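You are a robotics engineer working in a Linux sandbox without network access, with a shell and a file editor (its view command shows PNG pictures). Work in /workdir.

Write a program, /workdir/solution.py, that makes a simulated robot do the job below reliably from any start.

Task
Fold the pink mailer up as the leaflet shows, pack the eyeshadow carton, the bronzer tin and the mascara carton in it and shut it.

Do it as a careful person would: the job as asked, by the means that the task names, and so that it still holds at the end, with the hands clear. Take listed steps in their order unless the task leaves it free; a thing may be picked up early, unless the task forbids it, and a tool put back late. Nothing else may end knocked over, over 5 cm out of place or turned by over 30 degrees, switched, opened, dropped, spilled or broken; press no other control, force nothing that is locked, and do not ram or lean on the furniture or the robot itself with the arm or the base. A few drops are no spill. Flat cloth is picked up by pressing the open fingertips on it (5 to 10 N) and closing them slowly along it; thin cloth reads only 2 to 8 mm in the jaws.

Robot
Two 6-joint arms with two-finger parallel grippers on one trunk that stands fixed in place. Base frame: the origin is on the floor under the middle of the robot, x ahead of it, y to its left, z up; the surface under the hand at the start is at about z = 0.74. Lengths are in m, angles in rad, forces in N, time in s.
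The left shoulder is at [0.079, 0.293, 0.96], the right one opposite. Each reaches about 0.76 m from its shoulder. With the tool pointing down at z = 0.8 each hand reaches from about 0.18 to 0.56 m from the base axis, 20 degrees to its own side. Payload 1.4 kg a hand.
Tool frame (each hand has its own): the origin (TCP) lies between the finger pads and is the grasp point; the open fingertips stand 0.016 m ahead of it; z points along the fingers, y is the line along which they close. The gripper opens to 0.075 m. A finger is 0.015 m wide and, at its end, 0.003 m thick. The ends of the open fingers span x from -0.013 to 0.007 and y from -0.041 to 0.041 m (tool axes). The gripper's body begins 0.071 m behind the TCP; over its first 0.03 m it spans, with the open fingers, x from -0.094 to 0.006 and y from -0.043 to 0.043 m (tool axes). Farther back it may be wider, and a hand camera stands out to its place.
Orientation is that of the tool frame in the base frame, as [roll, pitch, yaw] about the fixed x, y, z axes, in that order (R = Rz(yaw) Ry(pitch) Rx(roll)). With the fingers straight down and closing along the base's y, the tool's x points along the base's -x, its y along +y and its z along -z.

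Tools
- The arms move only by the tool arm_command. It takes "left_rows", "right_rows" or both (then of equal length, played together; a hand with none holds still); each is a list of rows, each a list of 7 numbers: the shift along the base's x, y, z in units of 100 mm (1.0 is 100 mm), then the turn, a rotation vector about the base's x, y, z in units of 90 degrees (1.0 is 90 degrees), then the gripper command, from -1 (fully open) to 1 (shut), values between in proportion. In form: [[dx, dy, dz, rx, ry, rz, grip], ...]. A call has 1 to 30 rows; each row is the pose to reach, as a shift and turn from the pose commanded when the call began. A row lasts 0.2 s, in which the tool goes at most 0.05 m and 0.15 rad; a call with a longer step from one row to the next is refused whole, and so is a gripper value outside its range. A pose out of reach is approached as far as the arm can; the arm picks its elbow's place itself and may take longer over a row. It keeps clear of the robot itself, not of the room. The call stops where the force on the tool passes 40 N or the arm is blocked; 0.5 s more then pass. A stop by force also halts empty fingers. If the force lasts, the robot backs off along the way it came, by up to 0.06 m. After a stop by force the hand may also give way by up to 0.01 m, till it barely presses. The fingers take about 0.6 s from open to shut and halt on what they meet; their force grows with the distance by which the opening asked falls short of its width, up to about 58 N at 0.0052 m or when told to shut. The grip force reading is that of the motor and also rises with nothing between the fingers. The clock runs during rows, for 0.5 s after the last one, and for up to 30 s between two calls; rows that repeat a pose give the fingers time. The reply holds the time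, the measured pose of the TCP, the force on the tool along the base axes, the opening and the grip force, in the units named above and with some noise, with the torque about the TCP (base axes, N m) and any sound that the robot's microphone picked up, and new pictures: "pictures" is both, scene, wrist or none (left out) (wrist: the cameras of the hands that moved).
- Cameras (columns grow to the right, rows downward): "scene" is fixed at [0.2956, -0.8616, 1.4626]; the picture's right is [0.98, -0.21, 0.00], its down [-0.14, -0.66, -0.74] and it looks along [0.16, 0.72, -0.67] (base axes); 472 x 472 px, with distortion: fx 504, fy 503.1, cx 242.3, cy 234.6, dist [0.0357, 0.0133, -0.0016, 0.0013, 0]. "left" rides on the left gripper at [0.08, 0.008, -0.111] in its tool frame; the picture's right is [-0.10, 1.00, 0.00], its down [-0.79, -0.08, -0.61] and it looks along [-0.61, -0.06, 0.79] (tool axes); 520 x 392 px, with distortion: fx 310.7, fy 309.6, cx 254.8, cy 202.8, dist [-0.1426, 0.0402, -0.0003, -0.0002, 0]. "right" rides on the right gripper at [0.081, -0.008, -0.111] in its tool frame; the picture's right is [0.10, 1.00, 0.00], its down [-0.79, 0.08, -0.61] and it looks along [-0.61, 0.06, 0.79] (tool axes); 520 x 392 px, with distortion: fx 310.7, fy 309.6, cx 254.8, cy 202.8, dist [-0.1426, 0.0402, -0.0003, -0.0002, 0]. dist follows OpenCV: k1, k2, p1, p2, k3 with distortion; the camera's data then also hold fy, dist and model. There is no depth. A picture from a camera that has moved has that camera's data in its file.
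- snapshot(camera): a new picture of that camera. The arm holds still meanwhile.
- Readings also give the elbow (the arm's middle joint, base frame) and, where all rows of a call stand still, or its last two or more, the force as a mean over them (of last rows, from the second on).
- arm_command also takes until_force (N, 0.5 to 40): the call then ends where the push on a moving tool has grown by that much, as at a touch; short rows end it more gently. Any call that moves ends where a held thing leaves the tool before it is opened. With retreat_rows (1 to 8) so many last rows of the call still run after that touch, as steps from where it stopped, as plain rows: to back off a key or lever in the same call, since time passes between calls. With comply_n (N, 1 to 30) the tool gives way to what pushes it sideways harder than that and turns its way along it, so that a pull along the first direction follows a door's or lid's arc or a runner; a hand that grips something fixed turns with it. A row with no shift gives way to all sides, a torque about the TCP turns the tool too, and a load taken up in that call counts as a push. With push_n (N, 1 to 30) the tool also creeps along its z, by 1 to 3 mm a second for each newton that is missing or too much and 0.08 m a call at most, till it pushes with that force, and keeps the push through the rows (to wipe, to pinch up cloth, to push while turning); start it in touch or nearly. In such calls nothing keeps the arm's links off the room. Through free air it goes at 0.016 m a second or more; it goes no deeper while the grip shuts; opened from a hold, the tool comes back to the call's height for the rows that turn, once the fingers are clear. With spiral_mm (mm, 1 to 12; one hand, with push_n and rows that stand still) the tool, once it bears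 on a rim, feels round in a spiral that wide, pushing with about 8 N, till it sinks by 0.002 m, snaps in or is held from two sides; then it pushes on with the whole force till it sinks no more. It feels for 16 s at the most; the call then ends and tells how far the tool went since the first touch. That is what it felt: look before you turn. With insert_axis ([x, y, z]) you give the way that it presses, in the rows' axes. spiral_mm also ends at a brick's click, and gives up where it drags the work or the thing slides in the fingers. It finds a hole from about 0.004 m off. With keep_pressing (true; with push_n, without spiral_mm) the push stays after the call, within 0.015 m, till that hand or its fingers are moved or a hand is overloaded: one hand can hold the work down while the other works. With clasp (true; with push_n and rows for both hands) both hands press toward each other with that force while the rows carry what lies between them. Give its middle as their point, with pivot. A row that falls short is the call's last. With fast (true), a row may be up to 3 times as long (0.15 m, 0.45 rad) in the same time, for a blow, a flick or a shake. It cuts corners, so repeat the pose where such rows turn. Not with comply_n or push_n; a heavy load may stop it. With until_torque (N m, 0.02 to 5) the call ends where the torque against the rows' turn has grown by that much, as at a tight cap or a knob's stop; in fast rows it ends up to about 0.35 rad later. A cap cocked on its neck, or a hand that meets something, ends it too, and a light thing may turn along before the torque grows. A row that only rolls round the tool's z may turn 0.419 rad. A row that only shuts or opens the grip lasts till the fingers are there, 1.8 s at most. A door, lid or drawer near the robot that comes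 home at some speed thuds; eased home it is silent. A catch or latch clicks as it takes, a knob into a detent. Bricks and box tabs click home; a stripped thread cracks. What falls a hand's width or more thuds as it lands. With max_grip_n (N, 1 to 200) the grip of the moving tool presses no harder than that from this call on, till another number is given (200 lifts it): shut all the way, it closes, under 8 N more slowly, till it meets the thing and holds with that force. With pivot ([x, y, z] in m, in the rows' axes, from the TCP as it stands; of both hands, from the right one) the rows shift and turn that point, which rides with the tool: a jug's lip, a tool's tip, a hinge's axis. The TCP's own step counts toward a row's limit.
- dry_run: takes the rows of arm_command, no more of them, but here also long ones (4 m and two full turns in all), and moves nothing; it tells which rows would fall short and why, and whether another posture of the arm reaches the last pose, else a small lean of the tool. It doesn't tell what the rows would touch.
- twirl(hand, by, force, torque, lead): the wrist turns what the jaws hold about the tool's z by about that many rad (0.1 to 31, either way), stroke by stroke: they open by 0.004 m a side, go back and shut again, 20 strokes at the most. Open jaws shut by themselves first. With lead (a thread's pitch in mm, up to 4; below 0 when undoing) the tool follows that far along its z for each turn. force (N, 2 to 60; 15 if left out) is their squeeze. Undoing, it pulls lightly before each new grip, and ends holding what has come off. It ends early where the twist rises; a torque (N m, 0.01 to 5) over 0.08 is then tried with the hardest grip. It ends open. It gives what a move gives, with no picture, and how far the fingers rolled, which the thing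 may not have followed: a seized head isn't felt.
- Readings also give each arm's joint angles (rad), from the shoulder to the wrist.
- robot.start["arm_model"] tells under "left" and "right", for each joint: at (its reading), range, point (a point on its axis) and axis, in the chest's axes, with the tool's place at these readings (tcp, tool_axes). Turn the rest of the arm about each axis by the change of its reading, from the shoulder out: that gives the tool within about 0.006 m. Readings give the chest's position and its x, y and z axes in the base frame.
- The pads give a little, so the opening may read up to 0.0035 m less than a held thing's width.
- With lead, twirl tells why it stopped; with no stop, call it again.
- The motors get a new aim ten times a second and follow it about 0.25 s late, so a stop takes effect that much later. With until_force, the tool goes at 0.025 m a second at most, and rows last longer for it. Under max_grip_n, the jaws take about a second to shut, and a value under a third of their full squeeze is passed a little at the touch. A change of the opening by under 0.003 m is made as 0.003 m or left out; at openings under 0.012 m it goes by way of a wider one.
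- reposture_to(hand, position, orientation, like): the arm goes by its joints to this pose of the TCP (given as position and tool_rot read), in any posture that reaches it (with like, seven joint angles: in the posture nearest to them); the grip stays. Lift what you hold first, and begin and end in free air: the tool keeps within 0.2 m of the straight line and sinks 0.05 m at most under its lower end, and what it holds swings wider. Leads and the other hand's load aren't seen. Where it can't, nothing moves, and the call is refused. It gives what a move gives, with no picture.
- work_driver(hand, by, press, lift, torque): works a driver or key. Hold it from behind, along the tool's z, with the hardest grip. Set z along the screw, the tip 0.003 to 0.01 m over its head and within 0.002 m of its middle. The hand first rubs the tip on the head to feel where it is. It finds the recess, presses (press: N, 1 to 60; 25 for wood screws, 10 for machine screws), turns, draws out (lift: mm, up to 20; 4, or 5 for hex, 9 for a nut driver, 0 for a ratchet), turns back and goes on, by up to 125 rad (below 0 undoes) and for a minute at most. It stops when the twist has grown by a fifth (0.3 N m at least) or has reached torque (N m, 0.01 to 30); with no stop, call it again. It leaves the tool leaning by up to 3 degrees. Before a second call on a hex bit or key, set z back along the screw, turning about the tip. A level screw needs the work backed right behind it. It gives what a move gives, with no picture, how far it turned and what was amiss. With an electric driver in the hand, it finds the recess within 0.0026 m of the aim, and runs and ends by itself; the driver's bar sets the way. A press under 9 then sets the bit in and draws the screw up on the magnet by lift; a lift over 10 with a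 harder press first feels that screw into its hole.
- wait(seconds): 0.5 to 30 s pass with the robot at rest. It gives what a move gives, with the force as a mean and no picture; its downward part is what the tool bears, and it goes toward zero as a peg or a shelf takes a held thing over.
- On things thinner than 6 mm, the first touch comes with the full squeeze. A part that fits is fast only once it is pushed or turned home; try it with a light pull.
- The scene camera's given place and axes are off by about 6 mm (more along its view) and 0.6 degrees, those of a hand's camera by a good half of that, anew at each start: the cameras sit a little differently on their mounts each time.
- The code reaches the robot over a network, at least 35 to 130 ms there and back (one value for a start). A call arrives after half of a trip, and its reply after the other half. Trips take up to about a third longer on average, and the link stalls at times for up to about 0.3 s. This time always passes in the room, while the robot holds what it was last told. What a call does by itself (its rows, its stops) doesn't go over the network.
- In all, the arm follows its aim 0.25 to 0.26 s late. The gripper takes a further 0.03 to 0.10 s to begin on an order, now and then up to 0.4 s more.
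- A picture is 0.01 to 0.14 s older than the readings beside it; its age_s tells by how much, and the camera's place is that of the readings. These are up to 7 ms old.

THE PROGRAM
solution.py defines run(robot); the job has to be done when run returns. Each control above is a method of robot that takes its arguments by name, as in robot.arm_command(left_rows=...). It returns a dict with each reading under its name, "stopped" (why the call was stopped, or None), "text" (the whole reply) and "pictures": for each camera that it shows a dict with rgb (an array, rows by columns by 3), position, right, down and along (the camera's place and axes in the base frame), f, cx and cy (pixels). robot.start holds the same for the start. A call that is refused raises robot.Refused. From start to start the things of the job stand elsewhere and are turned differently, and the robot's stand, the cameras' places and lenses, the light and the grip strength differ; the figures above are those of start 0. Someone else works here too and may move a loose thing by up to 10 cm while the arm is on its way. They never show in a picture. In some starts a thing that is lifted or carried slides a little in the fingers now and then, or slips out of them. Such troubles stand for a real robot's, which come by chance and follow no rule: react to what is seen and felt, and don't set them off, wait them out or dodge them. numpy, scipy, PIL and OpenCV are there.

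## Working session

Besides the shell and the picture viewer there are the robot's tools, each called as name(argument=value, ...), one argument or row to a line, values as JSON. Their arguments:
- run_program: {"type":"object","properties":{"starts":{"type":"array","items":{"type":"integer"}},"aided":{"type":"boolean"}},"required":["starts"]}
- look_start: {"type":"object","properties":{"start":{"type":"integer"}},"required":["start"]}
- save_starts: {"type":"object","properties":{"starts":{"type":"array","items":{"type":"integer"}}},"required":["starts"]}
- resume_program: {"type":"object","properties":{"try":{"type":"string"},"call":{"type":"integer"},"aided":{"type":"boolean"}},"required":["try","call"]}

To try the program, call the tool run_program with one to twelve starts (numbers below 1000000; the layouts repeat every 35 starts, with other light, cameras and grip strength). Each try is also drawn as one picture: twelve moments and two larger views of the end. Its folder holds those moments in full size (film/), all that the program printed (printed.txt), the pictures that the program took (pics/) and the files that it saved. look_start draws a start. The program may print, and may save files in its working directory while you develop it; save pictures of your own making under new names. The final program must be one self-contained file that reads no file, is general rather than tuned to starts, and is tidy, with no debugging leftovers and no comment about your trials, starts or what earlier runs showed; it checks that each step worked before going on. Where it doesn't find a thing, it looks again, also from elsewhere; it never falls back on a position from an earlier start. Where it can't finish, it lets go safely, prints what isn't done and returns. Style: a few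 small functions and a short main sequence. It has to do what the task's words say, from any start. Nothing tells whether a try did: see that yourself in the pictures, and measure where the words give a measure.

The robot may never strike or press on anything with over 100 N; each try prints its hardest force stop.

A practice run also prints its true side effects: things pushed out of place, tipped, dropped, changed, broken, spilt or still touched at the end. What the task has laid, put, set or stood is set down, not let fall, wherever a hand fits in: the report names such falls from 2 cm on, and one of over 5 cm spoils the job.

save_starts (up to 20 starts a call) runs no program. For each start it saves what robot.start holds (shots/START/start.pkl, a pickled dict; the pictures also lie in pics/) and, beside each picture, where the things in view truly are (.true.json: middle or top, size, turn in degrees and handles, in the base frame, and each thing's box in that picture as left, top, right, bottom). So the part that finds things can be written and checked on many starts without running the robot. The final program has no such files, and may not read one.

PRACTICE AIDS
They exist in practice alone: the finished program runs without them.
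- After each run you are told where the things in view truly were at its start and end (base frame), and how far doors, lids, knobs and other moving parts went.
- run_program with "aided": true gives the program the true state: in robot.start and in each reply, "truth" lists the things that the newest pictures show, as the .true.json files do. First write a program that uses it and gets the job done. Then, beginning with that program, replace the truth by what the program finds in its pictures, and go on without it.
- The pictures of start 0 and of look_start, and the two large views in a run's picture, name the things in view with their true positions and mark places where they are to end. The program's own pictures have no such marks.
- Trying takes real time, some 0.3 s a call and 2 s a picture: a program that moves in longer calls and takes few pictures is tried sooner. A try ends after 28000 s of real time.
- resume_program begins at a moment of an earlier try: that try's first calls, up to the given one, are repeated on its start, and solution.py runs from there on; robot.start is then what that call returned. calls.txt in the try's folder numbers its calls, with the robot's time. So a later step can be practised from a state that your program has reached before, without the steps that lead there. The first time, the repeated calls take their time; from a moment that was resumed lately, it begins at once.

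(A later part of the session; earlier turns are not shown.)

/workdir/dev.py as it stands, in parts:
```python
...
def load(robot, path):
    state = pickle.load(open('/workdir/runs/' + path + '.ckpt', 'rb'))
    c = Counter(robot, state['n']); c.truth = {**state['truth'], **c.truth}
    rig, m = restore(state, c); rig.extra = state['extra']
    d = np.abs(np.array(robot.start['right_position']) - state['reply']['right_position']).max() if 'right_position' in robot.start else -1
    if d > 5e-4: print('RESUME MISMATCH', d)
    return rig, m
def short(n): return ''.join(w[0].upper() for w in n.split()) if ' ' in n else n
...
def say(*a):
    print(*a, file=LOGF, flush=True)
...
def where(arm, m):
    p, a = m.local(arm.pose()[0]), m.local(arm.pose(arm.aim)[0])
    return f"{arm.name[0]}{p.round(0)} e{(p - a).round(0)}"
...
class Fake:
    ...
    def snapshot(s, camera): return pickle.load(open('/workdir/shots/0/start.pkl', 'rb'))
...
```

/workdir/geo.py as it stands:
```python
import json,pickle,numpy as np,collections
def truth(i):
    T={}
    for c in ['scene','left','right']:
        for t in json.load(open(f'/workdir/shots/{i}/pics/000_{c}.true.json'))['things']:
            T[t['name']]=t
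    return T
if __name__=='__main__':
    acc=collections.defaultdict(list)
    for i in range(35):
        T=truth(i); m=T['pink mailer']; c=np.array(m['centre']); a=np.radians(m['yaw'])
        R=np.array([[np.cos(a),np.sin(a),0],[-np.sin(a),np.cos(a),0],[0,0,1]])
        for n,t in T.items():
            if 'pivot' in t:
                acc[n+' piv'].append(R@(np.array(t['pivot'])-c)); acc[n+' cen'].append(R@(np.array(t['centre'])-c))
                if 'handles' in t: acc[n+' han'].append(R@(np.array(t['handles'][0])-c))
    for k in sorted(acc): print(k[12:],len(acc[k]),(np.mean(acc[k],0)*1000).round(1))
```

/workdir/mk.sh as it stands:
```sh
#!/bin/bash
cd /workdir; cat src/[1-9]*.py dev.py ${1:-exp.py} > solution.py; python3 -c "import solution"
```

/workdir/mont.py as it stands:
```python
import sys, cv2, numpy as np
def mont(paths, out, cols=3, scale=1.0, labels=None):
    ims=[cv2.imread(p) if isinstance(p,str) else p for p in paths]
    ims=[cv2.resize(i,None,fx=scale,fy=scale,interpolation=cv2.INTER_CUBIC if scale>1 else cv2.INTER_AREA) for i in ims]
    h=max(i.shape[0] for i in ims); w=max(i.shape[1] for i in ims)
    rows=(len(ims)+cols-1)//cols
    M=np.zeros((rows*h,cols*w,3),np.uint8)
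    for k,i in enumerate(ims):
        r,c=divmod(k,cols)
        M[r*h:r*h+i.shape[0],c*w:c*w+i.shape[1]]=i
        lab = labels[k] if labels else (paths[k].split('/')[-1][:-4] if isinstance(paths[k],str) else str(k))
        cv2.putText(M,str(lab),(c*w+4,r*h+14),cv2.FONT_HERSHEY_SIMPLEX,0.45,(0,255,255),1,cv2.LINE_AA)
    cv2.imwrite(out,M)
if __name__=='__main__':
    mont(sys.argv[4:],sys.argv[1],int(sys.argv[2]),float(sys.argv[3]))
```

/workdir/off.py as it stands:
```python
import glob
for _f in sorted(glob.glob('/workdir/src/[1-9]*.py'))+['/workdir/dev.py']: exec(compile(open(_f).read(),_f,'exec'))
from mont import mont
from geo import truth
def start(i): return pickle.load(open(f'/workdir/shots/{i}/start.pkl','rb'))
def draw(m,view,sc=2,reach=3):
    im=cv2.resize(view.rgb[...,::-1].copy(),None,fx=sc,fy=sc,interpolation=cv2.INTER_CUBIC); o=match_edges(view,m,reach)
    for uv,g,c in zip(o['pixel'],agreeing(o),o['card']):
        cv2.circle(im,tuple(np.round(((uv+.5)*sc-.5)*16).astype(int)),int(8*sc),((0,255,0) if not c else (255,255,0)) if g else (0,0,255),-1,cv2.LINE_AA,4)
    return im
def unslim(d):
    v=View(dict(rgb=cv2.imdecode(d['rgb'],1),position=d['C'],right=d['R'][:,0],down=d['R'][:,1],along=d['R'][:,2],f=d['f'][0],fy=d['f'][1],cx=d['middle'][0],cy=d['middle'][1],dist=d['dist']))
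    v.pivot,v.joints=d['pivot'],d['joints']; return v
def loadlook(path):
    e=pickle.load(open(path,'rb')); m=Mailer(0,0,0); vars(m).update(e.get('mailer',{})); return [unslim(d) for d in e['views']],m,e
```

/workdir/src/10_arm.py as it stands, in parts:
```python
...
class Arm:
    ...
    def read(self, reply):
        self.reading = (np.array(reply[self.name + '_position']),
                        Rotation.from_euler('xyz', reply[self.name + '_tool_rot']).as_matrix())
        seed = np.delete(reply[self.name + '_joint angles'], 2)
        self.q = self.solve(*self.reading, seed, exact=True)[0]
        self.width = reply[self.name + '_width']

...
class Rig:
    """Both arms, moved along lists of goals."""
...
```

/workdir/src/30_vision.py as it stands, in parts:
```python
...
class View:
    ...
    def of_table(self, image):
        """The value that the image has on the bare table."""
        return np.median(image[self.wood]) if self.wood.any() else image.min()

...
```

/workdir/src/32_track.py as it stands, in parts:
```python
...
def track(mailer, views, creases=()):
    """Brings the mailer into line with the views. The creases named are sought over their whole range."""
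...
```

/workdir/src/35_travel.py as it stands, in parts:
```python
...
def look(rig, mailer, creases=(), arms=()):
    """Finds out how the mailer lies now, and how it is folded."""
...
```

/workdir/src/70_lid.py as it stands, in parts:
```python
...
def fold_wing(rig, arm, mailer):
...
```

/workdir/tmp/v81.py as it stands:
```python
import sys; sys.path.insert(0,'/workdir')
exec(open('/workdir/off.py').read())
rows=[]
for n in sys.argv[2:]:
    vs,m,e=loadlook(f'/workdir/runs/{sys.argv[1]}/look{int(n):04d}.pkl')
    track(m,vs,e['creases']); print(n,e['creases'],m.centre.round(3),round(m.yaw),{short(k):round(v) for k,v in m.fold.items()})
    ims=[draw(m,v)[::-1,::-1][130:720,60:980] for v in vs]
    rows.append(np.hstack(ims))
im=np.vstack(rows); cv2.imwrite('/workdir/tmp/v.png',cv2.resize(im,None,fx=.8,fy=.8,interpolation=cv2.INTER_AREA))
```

resume_program(
  try="081_start59",
  call=640,
  aided=true,
)

```text
start 59: the program ran to its end; ended at 1553 s after 3 calls; force stops 0; side effects: none; picture: runs/083_start59/film.png
truly, at the start (base frame, m): pink mailer middle [0.324, -0.085, 0.741], turned -91.0 degrees; eyeshadow carton middle [0.242, 0.227, 0.748], turned 122.0 degrees; pink mailer inside top [0.328, -0.085, 0.743], turned -91.0 degrees; bronzer tin middle [0.369, 0.342, 0.748], turned -96.0 degrees; mascara carton middle [0.388, -0.487, 0.749], turned 164.0 degrees; pink mailer right outer wall middle [0.322, -0.219, 0.741], turned to -0.0 degrees (shut 90.0, open 0.0); pink mailer right front ear middle [0.232, -0.204, 0.741], turned to -0.0 degrees (shut 90.0, open 0.0); pink mailer right wall top middle [0.322, -0.258, 0.741], turned to 0.0 degrees (shut 90.0, open 0.0); pink mailer front wall middle [0.232, -0.084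, 0.741], turned to 0.0 degrees (shut 90.0, open 0.0); pink mailer left front ear middle [0.235, 0.036, 0.741], turned to -0.0 degrees (shut 90.0, open 0.0); pink mailer left wall top middle [0.326, 0.087, 0.741], turned to 0.0 degrees (shut 90.0, open 0.0); pink mailer left outer wall middle [0.326, 0.049, 0.741], turned to -0.0 degrees (shut 90.0, open 0.0); pink mailer left inner wall middle [0.326, 0.126, 0.741], turned to 0.0 degrees (shut 90.0, open 0.0); pink mailer right inner wall middle [0.321, -0.296, 0.741], turned to 0.0 degrees (shut 90.0, open 0.0); pink mailer right back ear middle [0.413, -0.207, 0.741], turned to 0.0 degrees (shut 90.0, open 0.0); pink mailer back wall middle [0.416, -0.087, 0.741], turned to -0.0 degrees (shut 90.0, open 0.0)
truly, at the end (base frame, m): pink mailer middle [0.387, -0.007, 0.741], turned -92.0 degrees; eyeshadow carton middle [0.382, -0.037, 0.751], turned -94.0 degrees; bronzer tin middle [0.384, 0.037, 0.751], turned -127.0 degrees; mascara carton middle [0.431, -0.007, 0.752], turned -92.0 degrees; pink mailer left lid wing middle [0.425, 0.085, 0.868], turned to 74.4 degrees (shut 90.0, open 0.0); pink mailer right lid wing middle [0.416, -0.093, 0.868], turned to 94.4 degrees (shut 90.0, open 0.0); pink mailer left wall top middle [0.391, 0.088, 0.813], turned to 89.9 degrees (shut 90.0, open 0.0); pink mailer right wall top middle [0.383, -0.102, 0.813], turned to 90.2 degrees (shut 90.0, open 0.0); pink mailer left outer wall middle [0.391, 0.091, 0.777], turned to 89.6 degrees (shut 90.0, open 0.0); pink mailer right outer wall middle [0.383, -0.106, 0.777], turned to 89.6 degrees (shut 90.0, open 0.0); pink mailer left inner wall middle [0.39, 0.084, 0.778], turned to 89.5 degrees (shut 90.0, open 0.0); pink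 mailer right inner wall middle [0.383, -0.099, 0.778], turned to 89.3 degrees (shut 90.0, open 0.0); pink mailer left back ear middle [0.422, 0.086, 0.776], turned to 89.5 degrees (shut 90.0, open 0.0); pink mailer tuck flap middle [0.422, -0.009, 0.94], turned to 57.3 degrees (shut 90.0, open 0.0); pink mailer lid middle [0.446, -0.01, 0.867], turned to -1.2 degrees (shut 90.0, open 0.0); pink mailer front wall middle [0.33, -0.005, 0.777], turned to 89.5 degrees (shut 90.0, open 0.0)
truly, parts that move: pink mailer right outer wall turns from 90 (shut) to 0 (open) degrees: -0 at the start, -0 to 89.6 on the way, 89.6 at the end; pink mailer right front ear turns from 90 (shut) to 0 (open) degrees: -0 at the start, -0 to -0 on the way, -0 at the end; pink mailer right wall top turns from 90 (shut) to 0 (open) degrees: 0 at the start, 0 to 90.3 on the way, 90.2 at the end; pink mailer front wall turns from 90 (shut) to 0 (open) degrees: 0 at the start, 0 to 90.6 on the way, 89.5 at the end; pink mailer left front ear turns from 90 (shut) to 0 (open) degrees: -0 at the start, -0 to -0 on the way, -0 at the end; pink mailer left wall top turns from 90 (shut) to 0 (open) degrees: 0 at the start, 0 to 90.1 on the way, 89.9 at the end; pink mailer left outer wall turns from 90 (shut) to 0 (open) degrees: -0 at the start, -0 to 89.6 on the way, 89.6 at the end; pink mailer left inner wall turns from 90 (shut) to 0 (open) degrees: 0 at the start, 0 to 89.5 on the way, 89.5 at the end
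{'ROW': 89.6, 'RFE': -0.0, 'RWT': 90.2, 'FW': 89.5, 'LFE': -0.0, 'LWT': 89.9, 'LOW': 89.6, 'LIW': 89.5, 'RIW': 89.3, 'RBE': 0.0, 'BW': -0.0, 'RLW': 94.4, 'LBE': 89.5, 'LLW': 74.4, 'lid': -1.2, 'TF': 57.3}
```

```bash
cd /workdir; cd tmp && python3 v81.py 081_start59 545 559 573
```

```text
545 [] [ 0.375 -0.003  0.74 ] -86 {'floor': 0, 'front': 91, 'back': 88, 'lid': 0, 'flap': 0, 'ROW': 90, 'RWT': 90, 'RIW': 90, 'RFE': 90, 'RBE': 90, 'RW': 0, 'LOW': 90, 'LWT': 90, 'LIW': 90, 'LFE': 90, 'LBE': 90, 'LW': 0}
559 ['left wing'] [ 0.374 -0.001  0.74 ] -86 {'floor': 0, 'front': 92, 'back': 90, 'lid': -2, 'flap': 0, 'ROW': 90, 'RWT': 90, 'RIW': 90, 'RFE': 90, 'RBE': 90, 'RW': 0, 'LOW': 90, 'LWT': 90, 'LIW': 90, 'LFE': 90, 'LBE': 90, 'LW': 122}
573 ['right wing'] [0.379 0.001 0.74 ] -90 {'floor': 0, 'front': 91, 'back': 91, 'lid': -3, 'flap': 0, 'ROW': 90, 'RWT': 90, 'RIW': 90, 'RFE': 90, 'RBE': 90, 'RW': 96, 'LOW': 90, 'LWT': 90, 'LIW': 90, 'LFE': 90, 'LBE': 90, 'LW': 122}
```

View /workdir/tmp/v.png

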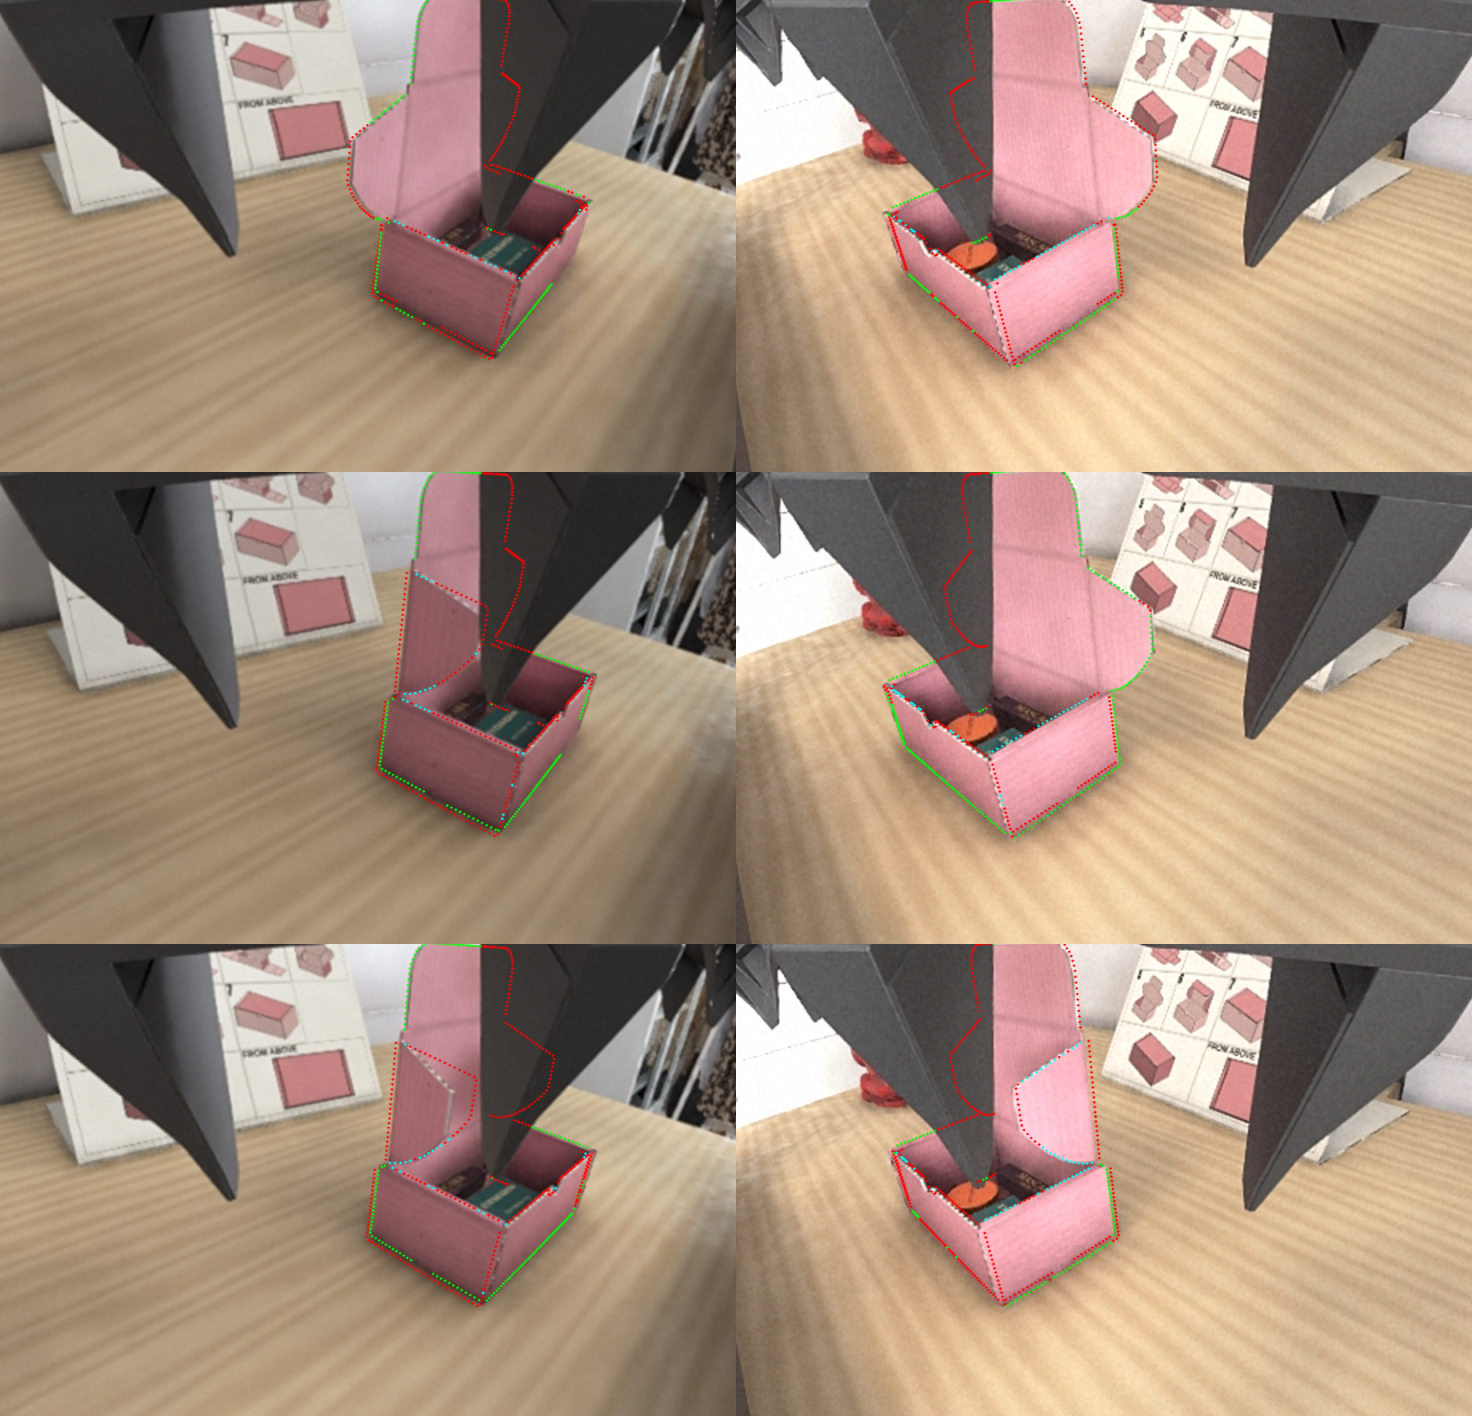

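```bash
cd /workdir; cat > exp3.py <<'EOF'
def run(robot):
    rig, m = load(robot, '081_start59/s9')
    pl = Rig.play
    def logged(self, rows, **o):
        f = pl(self, rows, **o)
        T = self.robot.truth
        say(self.robot.n, ' '.join(f"{short(k)}={T[k]['now']:.0f}" for k in ('left lid wing', 'right lid wing', 'lid', 'back wall') if k in T), np.round(T['pink mailer']['centre'], 3), T['pink mailer']['yaw'], ' '.join(where(a, m) for a in rows))
        return f
    Rig.play = logged
    for c in ('left', 'right', 'scene'): rig.robot.snapshot(camera=c)
    for arm in rig.arms:
        fold_wing(rig, arm, m); look(rig, m, ['left wing', 'right wing']); say({k: round(m.fold[k]) for k in ('left wing', 'right wing', 'lid', 'back')})
EOF
./mk.sh exp3.py; cat > tmp/w.py <<'EOF'
import sys; sys.path.insert(0,'/workdir')
exec(open('/workdir/off.py').read())
for n in (573,591,603,618,631,641,662,674,685,764):
    vs,m,e=loadlook(f'/workdir/runs/081_start59/look{n:04d}.pkl')
    cr=list(dict.fromkeys(e['creases']+['left wing','right wing']))
    track(m,vs,cr); print(n,cr,m.centre.round(3),round(m.yaw),{short(k):round(m.fold[k]) for k in ('back','lid','flap','left wing','right wing')})
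EOF
cd tmp; python3 w.py
```

```text
573 ['right wing', 'left wing'] [0.379 0.001 0.74 ] -90 {'back': 91, 'lid': -3, 'flap': 0, 'LW': 123, 'RW': 96}
591 ['lid', 'flap', 'left wing', 'right wing'] [0.38  0.001 0.74 ] -92 {'back': 90, 'lid': -1, 'flap': 57, 'LW': 124, 'RW': 96}
603 ['lid', 'flap', 'left wing', 'right wing'] [ 0.3   -0.006  0.74 ] -92 {'back': 88, 'lid': 124, 'flap': 111, 'LW': 120, 'RW': 102}
618 ['lid', 'flap', 'left wing', 'right wing'] [ 0.318 -0.082  0.74 ] -82 {'back': 90, 'lid': 7, 'flap': 119, 'LW': 76, 'RW': 106}
631 ['lid', 'flap', 'left wing', 'right wing'] [ 0.339 -0.057  0.74 ] -90 {'back': 90, 'lid': 8, 'flap': 122, 'LW': 110, 'RW': 98}
641 ['lid', 'flap', 'left wing', 'right wing'] [ 0.377 -0.013  0.74 ] -90 {'back': 88, 'lid': 10, 'flap': 126, 'LW': 122, 'RW': 99}
662 ['lid', 'flap', 'left wing', 'right wing'] [ 0.38  -0.003  0.74 ] -90 {'back': 91, 'lid': 6, 'flap': 125, 'LW': 120, 'RW': 85}
674 ['lid', 'flap', 'left wing', 'right wing'] [ 0.294 -0.008  0.74 ] -91 {'back': 88, 'lid': 28, 'flap': 20, 'LW': 47, 'RW': 40}
685 ['lid', 'flap', 'left wing', 'right wing'] [0.379 0.001 0.74 ] -90 {'back': 87, 'lid': 14, 'flap': 124, 'LW': 123, 'RW': 107}
764 ['lid', 'flap', 'left wing', 'right wing'] [ 0.301 -0.006  0.74 ] -91 {'back': 90, 'lid': 90, 'flap': 100, 'LW': 116, 'RW': 84}
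```

resume_program(
  try="081_start59",
  call=594,
  aided=true,
)

```text
start 59: the program ran to its end; ended at 1508 s after 31 calls; force stops 0; side effects: none; picture: runs/084_start59/film.png
truly, at the start (base frame, m): pink mailer middle [0.324, -0.085, 0.741], turned -91.0 degrees; eyeshadow carton middle [0.242, 0.227, 0.748], turned 122.0 degrees; pink mailer inside top [0.328, -0.085, 0.743], turned -91.0 degrees; bronzer tin middle [0.369, 0.342, 0.748], turned -96.0 degrees; mascara carton middle [0.388, -0.487, 0.749], turned 164.0 degrees; pink mailer right outer wall middle [0.322, -0.219, 0.741], turned to -0.0 degrees (shut 90.0, open 0.0); pink mailer right front ear middle [0.232, -0.204, 0.741], turned to -0.0 degrees (shut 90.0, open 0.0); pink mailer right wall top middle [0.322, -0.258, 0.741], turned to 0.0 degrees (shut 90.0, open 0.0); pink mailer front wall middle [0.232, -0.084, 0.741], turned to 0.0 degrees (shut 90.0, open 0.0); pink mailer left front ear middle [0.235, 0.036, 0.741], turned to -0.0 degrees (shut 90.0, open 0.0); pink mailer left wall top middle [0.326, 0.087, 0.741], turned to 0.0 degrees (shut 90.0, open 0.0); pink mailer left outer wall middle [0.326, 0.049, 0.741], turned to -0.0 degrees (shut 90.0, open 0.0); pink mailer left inner wall middle [0.326, 0.126, 0.741], turned to 0.0 degrees (shut 90.0, open 0.0); pink mailer right inner wall middle [0.321, -0.296, 0.741], turned to 0.0 degrees (shut 90.0, open 0.0); pink mailer right back ear middle [0.413, -0.207, 0.741], turned to 0.0 degrees (shut 90.0, open 0.0); pink mailer back wall middle [0.416, -0.087, 0.741], turned to -0.0 degrees (shut 90.0, open 0.0)
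truly, at the end (base frame, m): pink mailer middle [0.384, -0.008, 0.741], turned -91.0 degrees; eyeshadow carton middle [0.379, -0.038, 0.751], turned -92.0 degrees; bronzer tin middle [0.38, 0.037, 0.751], turned -125.0 degrees; mascara carton middle [0.428, -0.006, 0.752], turned -90.0 degrees; pink mailer left lid wing middle [0.419, 0.086, 0.868], turned to 73.8 degrees (shut 90.0, open 0.0); pink mailer right lid wing middle [0.416, -0.094, 0.868], turned to 91.8 degrees (shut 90.0, open 0.0); pink mailer left wall top middle [0.385, 0.088, 0.813], turned to 89.9 degrees (shut 90.0, open 0.0); pink mailer right wall top middle [0.383, -0.103, 0.813], turned to 90.2 degrees (shut 90.0, open 0.0); pink mailer left outer wall middle [0.385, 0.091, 0.777], turned to 89.6 degrees (shut 90.0, open 0.0); pink mailer right outer wall middle [0.383, -0.106, 0.777], turned to 89.6 degrees (shut 90.0, open 0.0); pink mailer left inner wall middle [0.385, 0.084, 0.778], turned to 89.5 degrees (shut 90.0, open 0.0); pink mailer right inner wall middle [0.383, -0.099, 0.778], turned to 89.2 degrees (shut 90.0, open 0.0); pink mailer tuck flap middle [0.447, -0.008, 0.954], turned to -0.7 degrees (shut 90.0, open 0.0); pink mailer lid middle [0.444, -0.008, 0.867], turned to -1.4 degrees (shut 90.0, open 0.0); pink mailer front wall middle [0.328, -0.007, 0.777], turned to 90.5 degrees (shut 90.0, open 0.0); red t-shirt middle [0.502, 0.514, 0.783], its own corners (two of the hem, then the upper outer ends) [[0.51, 0.42, 0.743], [0.484, 0.524, 0.742], [0.632, 0.433, 0.752], [0.443, 0.445, 0.741]], the middle of its top edge [0.534, 0.624, 0.745], 12% lying open
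truly, parts that move: pink mailer right outer wall turns from 90 (shut) to 0 (open) degrees: -0 at the start, -0 to 89.6 on the way, 89.6 at the end; pink mailer right front ear turns from 90 (shut) to 0 (open) degrees: -0 at the start, -0 to -0 on the way, -0 at the end; pink mailer right wall top turns from 90 (shut) to 0 (open) degrees: 0 at the start, 0 to 90.3 on the way, 90.2 at the end; pink mailer front wall turns from 90 (shut) to 0 (open) degrees: 0 at the start, 0 to 90.6 on the way, 90.5 at the end; pink mailer left front ear turns from 90 (shut) to 0 (open) degrees: -0 at the start, -0 to -0 on the way, -0 at the end; pink mailer left wall top turns from 90 (shut) to 0 (open) degrees: 0 at the start, 0 to 90.1 on the way, 89.9 at the end; pink mailer left outer wall turns from 90 (shut) to 0 (open) degrees: -0 at the start, -0 to 89.6 on the way, 89.6 at the end; pink mailer left inner wall turns from 90 (shut) to 0 (open) degrees: 0 at the start, 0 to 89.5 on the way, 89.5 at the end
```

```bash
cd /workdir && cut -c1-170 runs/084_start59/log.txt; cat src/30_vision.py | sed -n 1,140p
```

```text
549 LLW=1 RLW=0 lid=-1 BW=89 [ 0.38  -0.011  0.741] -87.0 r[ 42. -56. 107.] e[ 1. -1.  0.]
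550 LLW=1 RLW=0 lid=-1 BW=89 [ 0.38  -0.011  0.741] -87.0 r[ 40. -58.  36.] e[ 1. -1. -0.]
551 LLW=1 RLW=0 lid=-1 BW=89 [ 0.38  -0.011  0.742] -87.0 r[ 39. -59.  35.] e[ 0. -2. -1.]
552 LLW=1 RLW=0 lid=-1 BW=89 [ 0.38  -0.011  0.741] -87.0 r[ 38. -58.  36.] e[-1. -1. -0.]
553 LLW=1 RLW=0 lid=-1 BW=89 [ 0.38  -0.011  0.741] -87.0 l[-178.   78.  139.] e[ 0. -1. -0.]
554 LLW=154 RLW=0 lid=-4 BW=88 [ 0.38  -0.011  0.741] -87.0 l[-51.  39. 118.] e[-2. -0. -3.] r[ 38. -58.  36.] e[-1. -1. -0.]
554 left wing l[-51.  39. 118.] e[-2. -0. -3.] @380,-11,0,-87,0 BW=88 FW=90 LIW=89 LLW=154 LOW=90 LWT=90 lid=-4 RIW=89 ROW=90 RWT=90 eyes=377,-42,11,-88,0 bron=373,33,11,
556 LLW=92 RLW=0 lid=-2 BW=89 [ 0.38  -0.011  0.741] -87.0 l[-165.   17.  136.] e[-1. -2. -4.] r[ 38. -57.  36.] e[-1. -1. -0.]
557 LLW=92 RLW=0 lid=-2 BW=89 [ 0.38  -0.011  0.741] -87.0 r[ 39. -59.  34.] e[ 0. -2. -2.]
558 LLW=92 RLW=0 lid=-2 BW=89 [ 0.38  -0.011  0.741] -87.0 r[ 57. -58.  90.] e[-1. -1.  1.]
559 LLW=92 RLW=0 lid=-2 BW=89 [ 0.38  -0.011  0.741] -87.0 l[-287.  -56.  190.] e[ 0. -0.  0.]
560 LLW=92 RLW=0 lid=-2 BW=89 [ 0.38  -0.011  0.741] -87.0 r[270. -94. 191.] e[-1. -1.  1.]
562 == 375,-3,-86 err 1,1,0.6 LLW:121/92 | LLW=92 lid=-2
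{'left wing': 121, 'right wing': -1, 'lid': -5, 'back': 92}
563 LLW=92 RLW=0 lid=-2 BW=89 [ 0.38  -0.011  0.741] -87.0 l[-41. -57. 105.] e[-1. -3. -2.]
564 LLW=92 RLW=0 lid=-2 BW=89 [ 0.38  -0.011  0.741] -87.0 l[-40. -60.  35.] e[-1. -3. -1.]
565 LLW=92 RLW=0 lid=-1 BW=89 [ 0.378 -0.011  0.741] -87.0 l[-39. -61.  33.] e[-0. -4. -3.]
566 LLW=92 RLW=0 lid=-1 BW=89 [ 0.378 -0.011  0.741] -87.0 l[-37. -61.  33.] e[ 2. -5. -3.]
567 LLW=92 RLW=0 lid=-1 BW=89 [ 0.378 -0.011  0.741] -87.0 r[177.  77. 140.] e[-1. -1.  2.]
568 LLW=92 RLW=155 lid=-4 BW=88 [ 0.378 -0.011  0.741] -87.0 r[ 50.  37. 122.] e[1. 0. 1.] l[-37. -61.  33.] e[ 2. -5. -3.]
568 right wing r[ 50.  37. 122.] e[1. 0. 1.] @378,-11,0,-87,0 lid=-4 RLW=155 eyes=375,-42,11,-88,0 bron=371,33,11,-121,0
570 LLW=92 RLW=92 lid=-2 BW=89 [ 0.378 -0.011  0.741] -87.0 r[164.  15. 140.] e[-0. -1. -1.] l[-37. -61.  33.] e[ 2. -4. -3.]
571 LLW=92 RLW=92 lid=-2 BW=89 [ 0.378 -0.011  0.741] -87.0 l[-39. -61.  33.] e[-0. -4. -3.]
572 LLW=92 RLW=92 lid=-2 BW=89 [ 0.378 -0.011  0.741] -87.0 l[-58. -57.  90.] e[-0. -1.  0.]
573 LLW=74 RLW=92 lid=-1 BW=89 [ 0.384 -0.008  0.741] -91.0 l[-287.  -57.  190.] e[ 0. -0.  0.]
574 LLW=74 RLW=92 lid=-1 BW=89 [ 0.384 -0.008  0.741] -91.0 r[271. -93. 192.] e[-0. -0.  2.]
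576 == 380,0,-90 err 2,1,1.2 LLW:124/74 | @384,-8,0,-91,0 LLW=74 lid=-1 RLW=92 eyes=379,-38,11,-92,0 bron=380,37,11,-125,0 masc=428,-6,12,-90,0
{'left wing': 124, 'right wing': 94, 'lid': -3, 'back': 91}


# ------------------------------------------------------------------------------ seeing

class View:
    """A picture with its camera's place C and axes R."""

    def __init__(self, picture):
        self.rgb, self.C = picture['rgb'], np.array(picture['position'], float)
        self.R = turn(turn_of(np.array([picture['right'], picture['down'], picture['along']]).T))
        self.pivot = self.C
        self.f = np.array([picture['f'], picture.get('fy', picture['f'])])
        self.middle = np.array([picture['cx'], picture['cy']], float)
        self.dist = np.array(picture.get('dist', np.zeros(5)), float)
        image = cv2.GaussianBlur(self.rgb.astype(np.float32), (0, 0), 0.7) + 4
        self.light = image.mean(2)
        self.red, self.yellow = np.log(image[..., 0] / image[..., 1]), np.log(image[..., 1] / image[..., 2])
        self.dark = 62
        pink = np.log(image) @ np.float32([0.45, -1, 0.55])
        self.wood = (self.light > self.dark) & (np.abs(pink + 0.06) < 0.1) & (self.red + self.yellow > 0.2)
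        self.pink = pink - self.of_table(pink)
        self.card = (self.pink > 0.15) & (self.pink < 0.55) & (self.light > self.dark)
        self.K = np.array([[self.f[0], 0, self.middle[0]], [0, self.f[1], self.middle[1]], [0, 0, 1]])

    def of_table(self, image):
        """The value that the image has on the bare table."""
        return np.median(image[self.wood]) if self.wood.any() else image.min()

    def project(self, points):
        X = (np.atleast_2d(points) - self.C) @ self.R
        xy = X[:, :2] / np.maximum(X[:, 2:], 1e-3)
        x, y = xy.T
        r2 = np.minimum(x * x + y * y, 1.8)
        k1, k2, p1, p2, k3 = self.dist
        bent = xy * (1 + k1 * r2 + k2 * r2 ** 2 + k3 * r2 ** 3)[:, None]
        bent += np.c_[2 * p1 * x * y + p2 * (r2 + 2 * x * x), p1 * (r2 + 2 * y * y) + 2 * p2 * x * y]
        return np.where(((r2 == 1.8) | (X[:, 2] < 0.02))[:, None], -1e4, bent * self.f + self.middle)

    def on_plane(self, pixels, z):
        xy = cv2.undistortPointsIter(np.asarray(pixels, float).reshape(-1, 1, 2), self.K, self.dist, None, None, (3, 30, 1e-9))[:, 0]
        rays = np.c_[xy, np.ones(len(xy))] @ self.R.T
        return self.C + rays * (z - self.C[2]) / rays[:, 2:]

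    def shows(self, pixels, margin=2):
        return ((pixels > margin) & (pixels < np.array(self.light.shape[::-1]) - 1 - margin)).all(-1)


def sample(image, pixels):
    x, y = np.moveaxis(pixels.astype(np.float32), -1, 0)
    return cv2.remap(image, x, y, cv2.INTER_LINEAR, borderMode=cv2.BORDER_REPLICATE)


def first_card(frames, eye, points):
    """How far along the ray from the eye through each point (which is at 1) the first card lies."""
    R, t = frames
    start = np.einsum('kji,kj->ki', R, eye - t)[:, None] * 1000
    way = np.einsum('kji,nj->kni', R, points - eye) * 1000
    far = -start[..., 2] / np.where(np.abs(way[..., 2]) < 1e-9, 1e-9, way[..., 2])
    u, v = np.moveaxis(np.clip(np.round(start[..., :2] + far[..., None] * way[..., :2] + (260, 140)), 0, (519, 459)).astype(int), -1, 0)
    return np.where(MASKS[np.arange(len(R))[:, None], v, u] & (far > 0), far, np.inf).min(0)


def edges_in(view, mailer):
    """The mailer's edges that the view should show: panel, point, pixel, way outward, kind, and if card lies behind."""
    frames = R, t = mailer.frames()
    panel, kind = EDGES[:, 0].astype(int), EDGES[:, 5]
    point = np.einsum('nij,nj->ni', R[panel, :, :2], EDGES[:, 1:3] / 1000) + t[panel]
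    out, normal = np.einsum('nij,nj->ni', R[panel, :, :2], EDGES[:, 3:5]), R[panel, :, 2]
    distance = np.linalg.norm(view.C - point, axis=1)[:, None]
    eye, along = (view.C - point) / distance, np.cross(normal, out)
    aside = np.cross(along, eye)
    aside *= (np.sign((aside * out).sum(1)) / np.linalg.norm(aside, axis=1))[:, None]
    into_parent = np.array([-R[NAMES.index(p.parent or 'floor')] @ p.out for p in PANELS.values()])[panel]
    face = (eye * normal).sum(1)
    seen = np.where(kind == CREASE, (into_parent * aside).sum(1) < -0.05, np.abs(face) > 0.12)
    point = point + np.where((kind == CREASE)[:, None], aside, normal * np.sign(face)[:, None]) * CARD / 2000
    pixel = view.project(point)
    outward = (view.project(point + along * 1e-3) - pixel)[:, ::-1] * (1, -1)
    sense = np.sign((outward * (view.project(point + aside * 1e-3) - pixel)).sum(1))
    outward *= (sense / (np.linalg.norm(outward, axis=1) + 1e-9))[:, None]
    gap, near = np.maximum(1.5 * distance / view.f[0], 0.0018), 0.006 / distance[:, 0]
    inside, beyond = first_card(frames, view.C, point - aside * gap), first_card(frames, view.C, point + 2 * aside * gap)
    seen &= view.shows(pixel, 5) & (inside > 1 - near) & (beyond > np.where(kind == SLOT, 1 - near, 1 + near))
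    edges = dict(panel=panel, point=point, pixel=pixel, outward=outward, kind=kind, card=np.isfinite(beyond) & (kind != SLOT))
    return {key: value[seen] for key, value in edges.items()}


def match_edges(view, mailer, reach):
    """Adds to each edge point how many pixels farther out the picture has it, and how surely."""
    edges = edges_in(view, mailer)
    if not len(edges['panel']):
        return dict(edges, offset=np.zeros(0), weight=np.zeros(0))
    steps = np.arange(-reach - 4, reach + 4.01, 0.5)
    pixels = edges['pixel'][:, None] + steps[:, None] * edges['outward'][:, None]
    pink, light = sample(view.pink, pixels), sample(view.light, pixels)
    strength = np.maximum(pink[:, 6:-10] - pink[:, 10:-6], 0) / 0.12
    shading = np.abs(np.log(light[:, 6:-10] / light[:, 10:-6])) / 0.25
    strength = np.maximum(strength, shading * edges['card'][:, None])
    hand = (light[:, 16:] < view.dark) & (edges['kind'] != SLOT)[:, None]
    strength *= (pink[:, 4:-12] > 0.14) & (pink[:, 4:-12] < 0.55) & ~hand & view.shows(pixels[:, 8:-8])
    steps, i = steps[8:-8], np.arange(len(strength))
    best = np.clip((np.minimum(strength, 2) * (1 - 0.4 * np.abs(steps) / reach)).argmax(1), 1, len(steps) - 2)
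    for _ in range(3):
        best = np.clip(best + np.sign(strength[i, best + 1] - strength[i, best - 1]).astype(int)
                       * (np.maximum(strength[i, best + 1], strength[i, best - 1]) > strength[i, best]), 1, len(steps) - 2)
    a, b, c = strength[i, best - 1], strength[i, best], strength[i, best + 1]
    offset = steps[best] + 0.5 * np.clip(0.5 * (a - c) / np.minimum(a - 2 * b + c, -1e-6), -1, 1)
    return dict(edges, offset=offset, weight=np.clip((b - 0.3) / 0.4, 0, 1) * (a > 0) * (c > 0))


def edge_slopes(view, mailer, edges):
    """How the edge points move outward in the picture with the mailer's pose and folds, and with the camera's pose."""
    point, (R, t) = edges['point'], mailer.frames()
    grad = np.stack([((view.project(point + e * 1e-4) - edges['pixel']) * edges['outward']).sum(1) / 1e-4 for e in np.eye(3)], 1)
    axes = np.einsum('kij,kj->ki', R, [p.axis for p in PANELS.values()])
    hinges = np.einsum('kij,kj->ki', R, [p.hinge / 1000 for p in PANELS.values()]) + t
    folds = (np.cross(point[:, None] - hinges, grad[:, None]) * axes).sum(2) * MOVED_BY[edges['panel']]
    return np.c_[grad, np.cross(point - mailer.centre, grad), folds], -np.c_[grad, np.cross(point - view.pivot, grad)]


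def fit(mailer, views, slide=(1e-6, 1e-6), folds=None, camera=(0.001, 0.004), reaches=(16, 10, 6, 4, 3, 3)):
    """Moves the mailer, its folds and the cameras, each about as far as given, till the edges lie on the pictures'.

    Returns the matched edges and the covariance of what was moved."""
    n = 6 + len(NAMES)
    size = np.r_[slide[0], slide[0], 1e-6, 1e-6, 1e-6, slide[1], [np.radians((folds or {}).get(name, 1e-4)) for name in NAMES],
                 np.tile(np.repeat(camera, 3), len(views))]
    gone = np.zeros(len(size))
    for reach in reaches:
        matches, blocks = [match_edges(view, mailer, reach) for view in views], []
        for i, (view, edges) in enumerate(zip(views, matches)):
            blocks.append(np.zeros((len(edges['panel']), len(size))))
            blocks[i][:, :n], blocks[i][:, n + 6 * i:n + 6 * i + 6] = edge_slopes(view, mailer, edges)
        J = np.vstack(blocks) * size
        offset, weight = (np.concatenate([edges[key] for edges in matches]) for key in ('offset', 'weight'))
        step = np.zeros(len(size))
        for share in (1, 0.6, 0.35, 0.25):
            width = max(reach * share, 0.8)
            w = weight / (1 + ((offset - J @ step) / width) ** 2) ** 2 / max(1.5, width) ** 2
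            H = J.T @ (J * w[:, None]) + np.eye(len(size))
```

```bash
cd /workdir; grep -n "\.dark" src/*.py | cut -c1-190; cat ev.py; cat > tmp/dark.py <<'EOF'
import sys; sys.path.insert(0,'/workdir')
exec(open('/workdir/off.py').read())
for d in sorted(glob.glob('/workdir/runs/07[4-6]_start*'))+['/workdir/runs/081_start59']:
    fs=sorted(glob.glob(d+'/look*.pkl'))
    vs,m,e=loadlook(fs[len(fs)*3//4]); out=[]
    if len(vs)<2: vs,m,e=loadlook(fs[len(fs)*3//4+1])
    for v in vs:
        L=v.light[::-1,::-1]; x0=(345,365) if v is vs[0] else (165,185)
        f=L[75:150,x0[0]:x0[1]]
        out.append('T%3.0f F%3.0f/%3.0f/%3.0f C%3.0f'%(v.of_table(v.light),*np.percentile(f,(10,50,90)),np.percentile(v.light[(v.pink>.15)&(v.pink<.55)&(v.light>25)],10)))
    print(d[14:],' | '.join(out))
vs,m,e=loadlook('/workdir/runs/081_start59/look0559.pkl'); rows=[]
for n in (559,685):
    vs,m,e=loadlook(f'/workdir/runs/081_start59/look{n:04d}.pkl')
    rows.append(np.hstack([np.hstack([v.rgb[::-1,::-1,::-1][:,100:460],cv2.cvtColor(((2*v.card-1)*(v.light>v.dark)*127+128).astype(np.uint8)[::-1,::-1][:,100:460],cv2.COLOR_GRAY2BGR)]) for v in vs]))
cv2.imwrite('/workdir/tmp/v.png',np.vstack(rows))
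EOF
cd tmp; python3 dark.py
```

```text
src/30_vision.py:18:        self.dark = 62
src/30_vision.py:20:        self.wood = (self.light > self.dark) & (np.abs(pink + 0.06) < 0.1) & (self.red + self.yellow > 0.2)
src/30_vision.py:22:        self.card = (self.pink > 0.15) & (self.pink < 0.55) & (self.light > self.dark)
src/30_vision.py:99:    hand = (light[:, 16:] < view.dark) & (edges['kind'] != SLOT)[:, None]
src/32_track.py:10:    votes = (2 * view.card - 1).astype(np.float32) * (view.light > view.dark)
src/32_track.py:46:        plain = (view.light[tuple(edges['pixel'].astype(int).T[::-1])] > view.dark) * np.where(edges['card'], 0.3, 1)
# tracker errors on logged looks: python3 ev.py 'runs/070*/look*' ...
import sys; exec(open('/workdir/off.py').read())
from multiprocessing import Pool
cv2.setNumThreads(1)
def one(f):
    vs,m,e=loadlook(f); m0=copy.deepcopy(m)
    if not e.get('frame'): return None
    t=time.time(); track(m,vs,e['creases']); t=time.time()-t; T=e['truth']; out=[]; p=T['pink mailer']
    d=(m.centre[:2]+e['frame'][0]-p['centre'][:2])*1000; y=wrapped(m.yaw-p['yaw'])
    if np.abs(d).max()>6.5 or abs(y)>2.5: out.append('pos %.0f,%.0f,%.1f'%(*d,y))
    for n in m.loose-{'floor'}:
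        q=T.get(tname(n))
        if q and e['n']-q['n']<3 and abs(m.fold[n]-q['now'])>(5 if n in e['creases'] else 9): out.append(f"{'*' if n in e['creases'] else ''}{short(tname(n))}:{m0.fold[n]:.0f}>{m.fold[n]:.0f}/{q['now']:.0f}")
    return f[5:-4].replace('_start','_').replace('look0',''),t,' '.join(out)
fs=[f for g in sys.argv[1:] for f in sorted(glob.glob(g))]
with Pool(2) as P: R=[r for r in P.map(one,fs,4) if r]
for r in R:
    if r[2]: print(r[0],r[2])
print(len(R),'looks, mean time',np.mean([r[1] for r in R]).round(2))
074_start1 T141 F 50/ 52/ 53 C 80 | T143 F 50/ 52/ 55 C 88
074_start16 T145 F 50/ 52/ 54 C 73 | T145 F 47/ 49/ 51 C 78
074_start25 T138 F 47/ 50/ 52 C 76 | T140 F 52/ 54/ 56 C 89
074_start27 T144 F 45/ 47/ 50 C 81 | T166 F 63/ 67/ 73 C 93
074_start31 T151 F 49/ 51/ 68 C 86 | T164 F 57/ 61/ 64 C112
074_start6 T137 F 38/ 40/ 42 C 68 | T145 F 46/ 48/ 51 C 80
075_start2 T143 F 47/ 48/ 49 C 82 | T123 F 41/ 44/ 47 C 76
075_start3 T151 F 45/ 48/154 C 82 | T134 F 40/ 41/ 43 C 76
075_start5 T160 F 53/ 55/ 58 C 88 | T153 F 56/ 59/ 61 C 91
075_start51 T150 F 48/ 50/ 51 C 84 | T131 F 44/ 46/ 48 C 80
075_start60 T141 F 49/ 51/ 53 C 82 | T146 F 54/ 57/ 62 C 93
075_start7 T142 F 44/ 46/ 49 C 64 | T147 F 50/ 55/ 58 C 93
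075_start8 T134 F 41/ 44/ 46 C 69 | T149 F 52/ 55/ 58 C 81
075_start9 T140 F 45/ 48/ 51 C 86 | T162 F 58/ 60/ 63 C109
076_start11 T139 F 42/ 43/ 45 C 76 | T135 F 45/ 47/ 50 C 84
076_start12 T151 F 51/ 54/165 C 85 | T154 F 61/ 65/ 68 C 88
076_start13 T155 F 51/ 53/ 54 C 78 | T141 F 48/ 50/ 88 C 80
076_start14 T123 F 41/ 42/ 44 C 64 | T111 F 41/ 46/ 73 C 78
076_start18 T145 F 46/ 48/ 50 C 77 | T146 F 50/ 53/ 55 C 88
076_start20 T125 F 39/ 40/ 42 C 67 | T136 F 42/ 45/ 47 C 73
076_start21 T163 F 51/ 53/ 55 C 88 | T167 F 50/ 53/ 55 C 94
076_start39 T147 F 45/ 48/ 50 C 77 | T140 F 42/ 45/ 47 C 76
076_start44 T146 F 46/ 48/ 51 C 79 | T173 F 59/ 61/ 65 C 94
076_start50 T178 F 61/ 62/ 64 C 88 | T156 F 58/ 61/ 65 C 99
081_start59 T145 F 54/ 56/ 58 C 63 | T167 F 68/ 73/ 77 C 77
```

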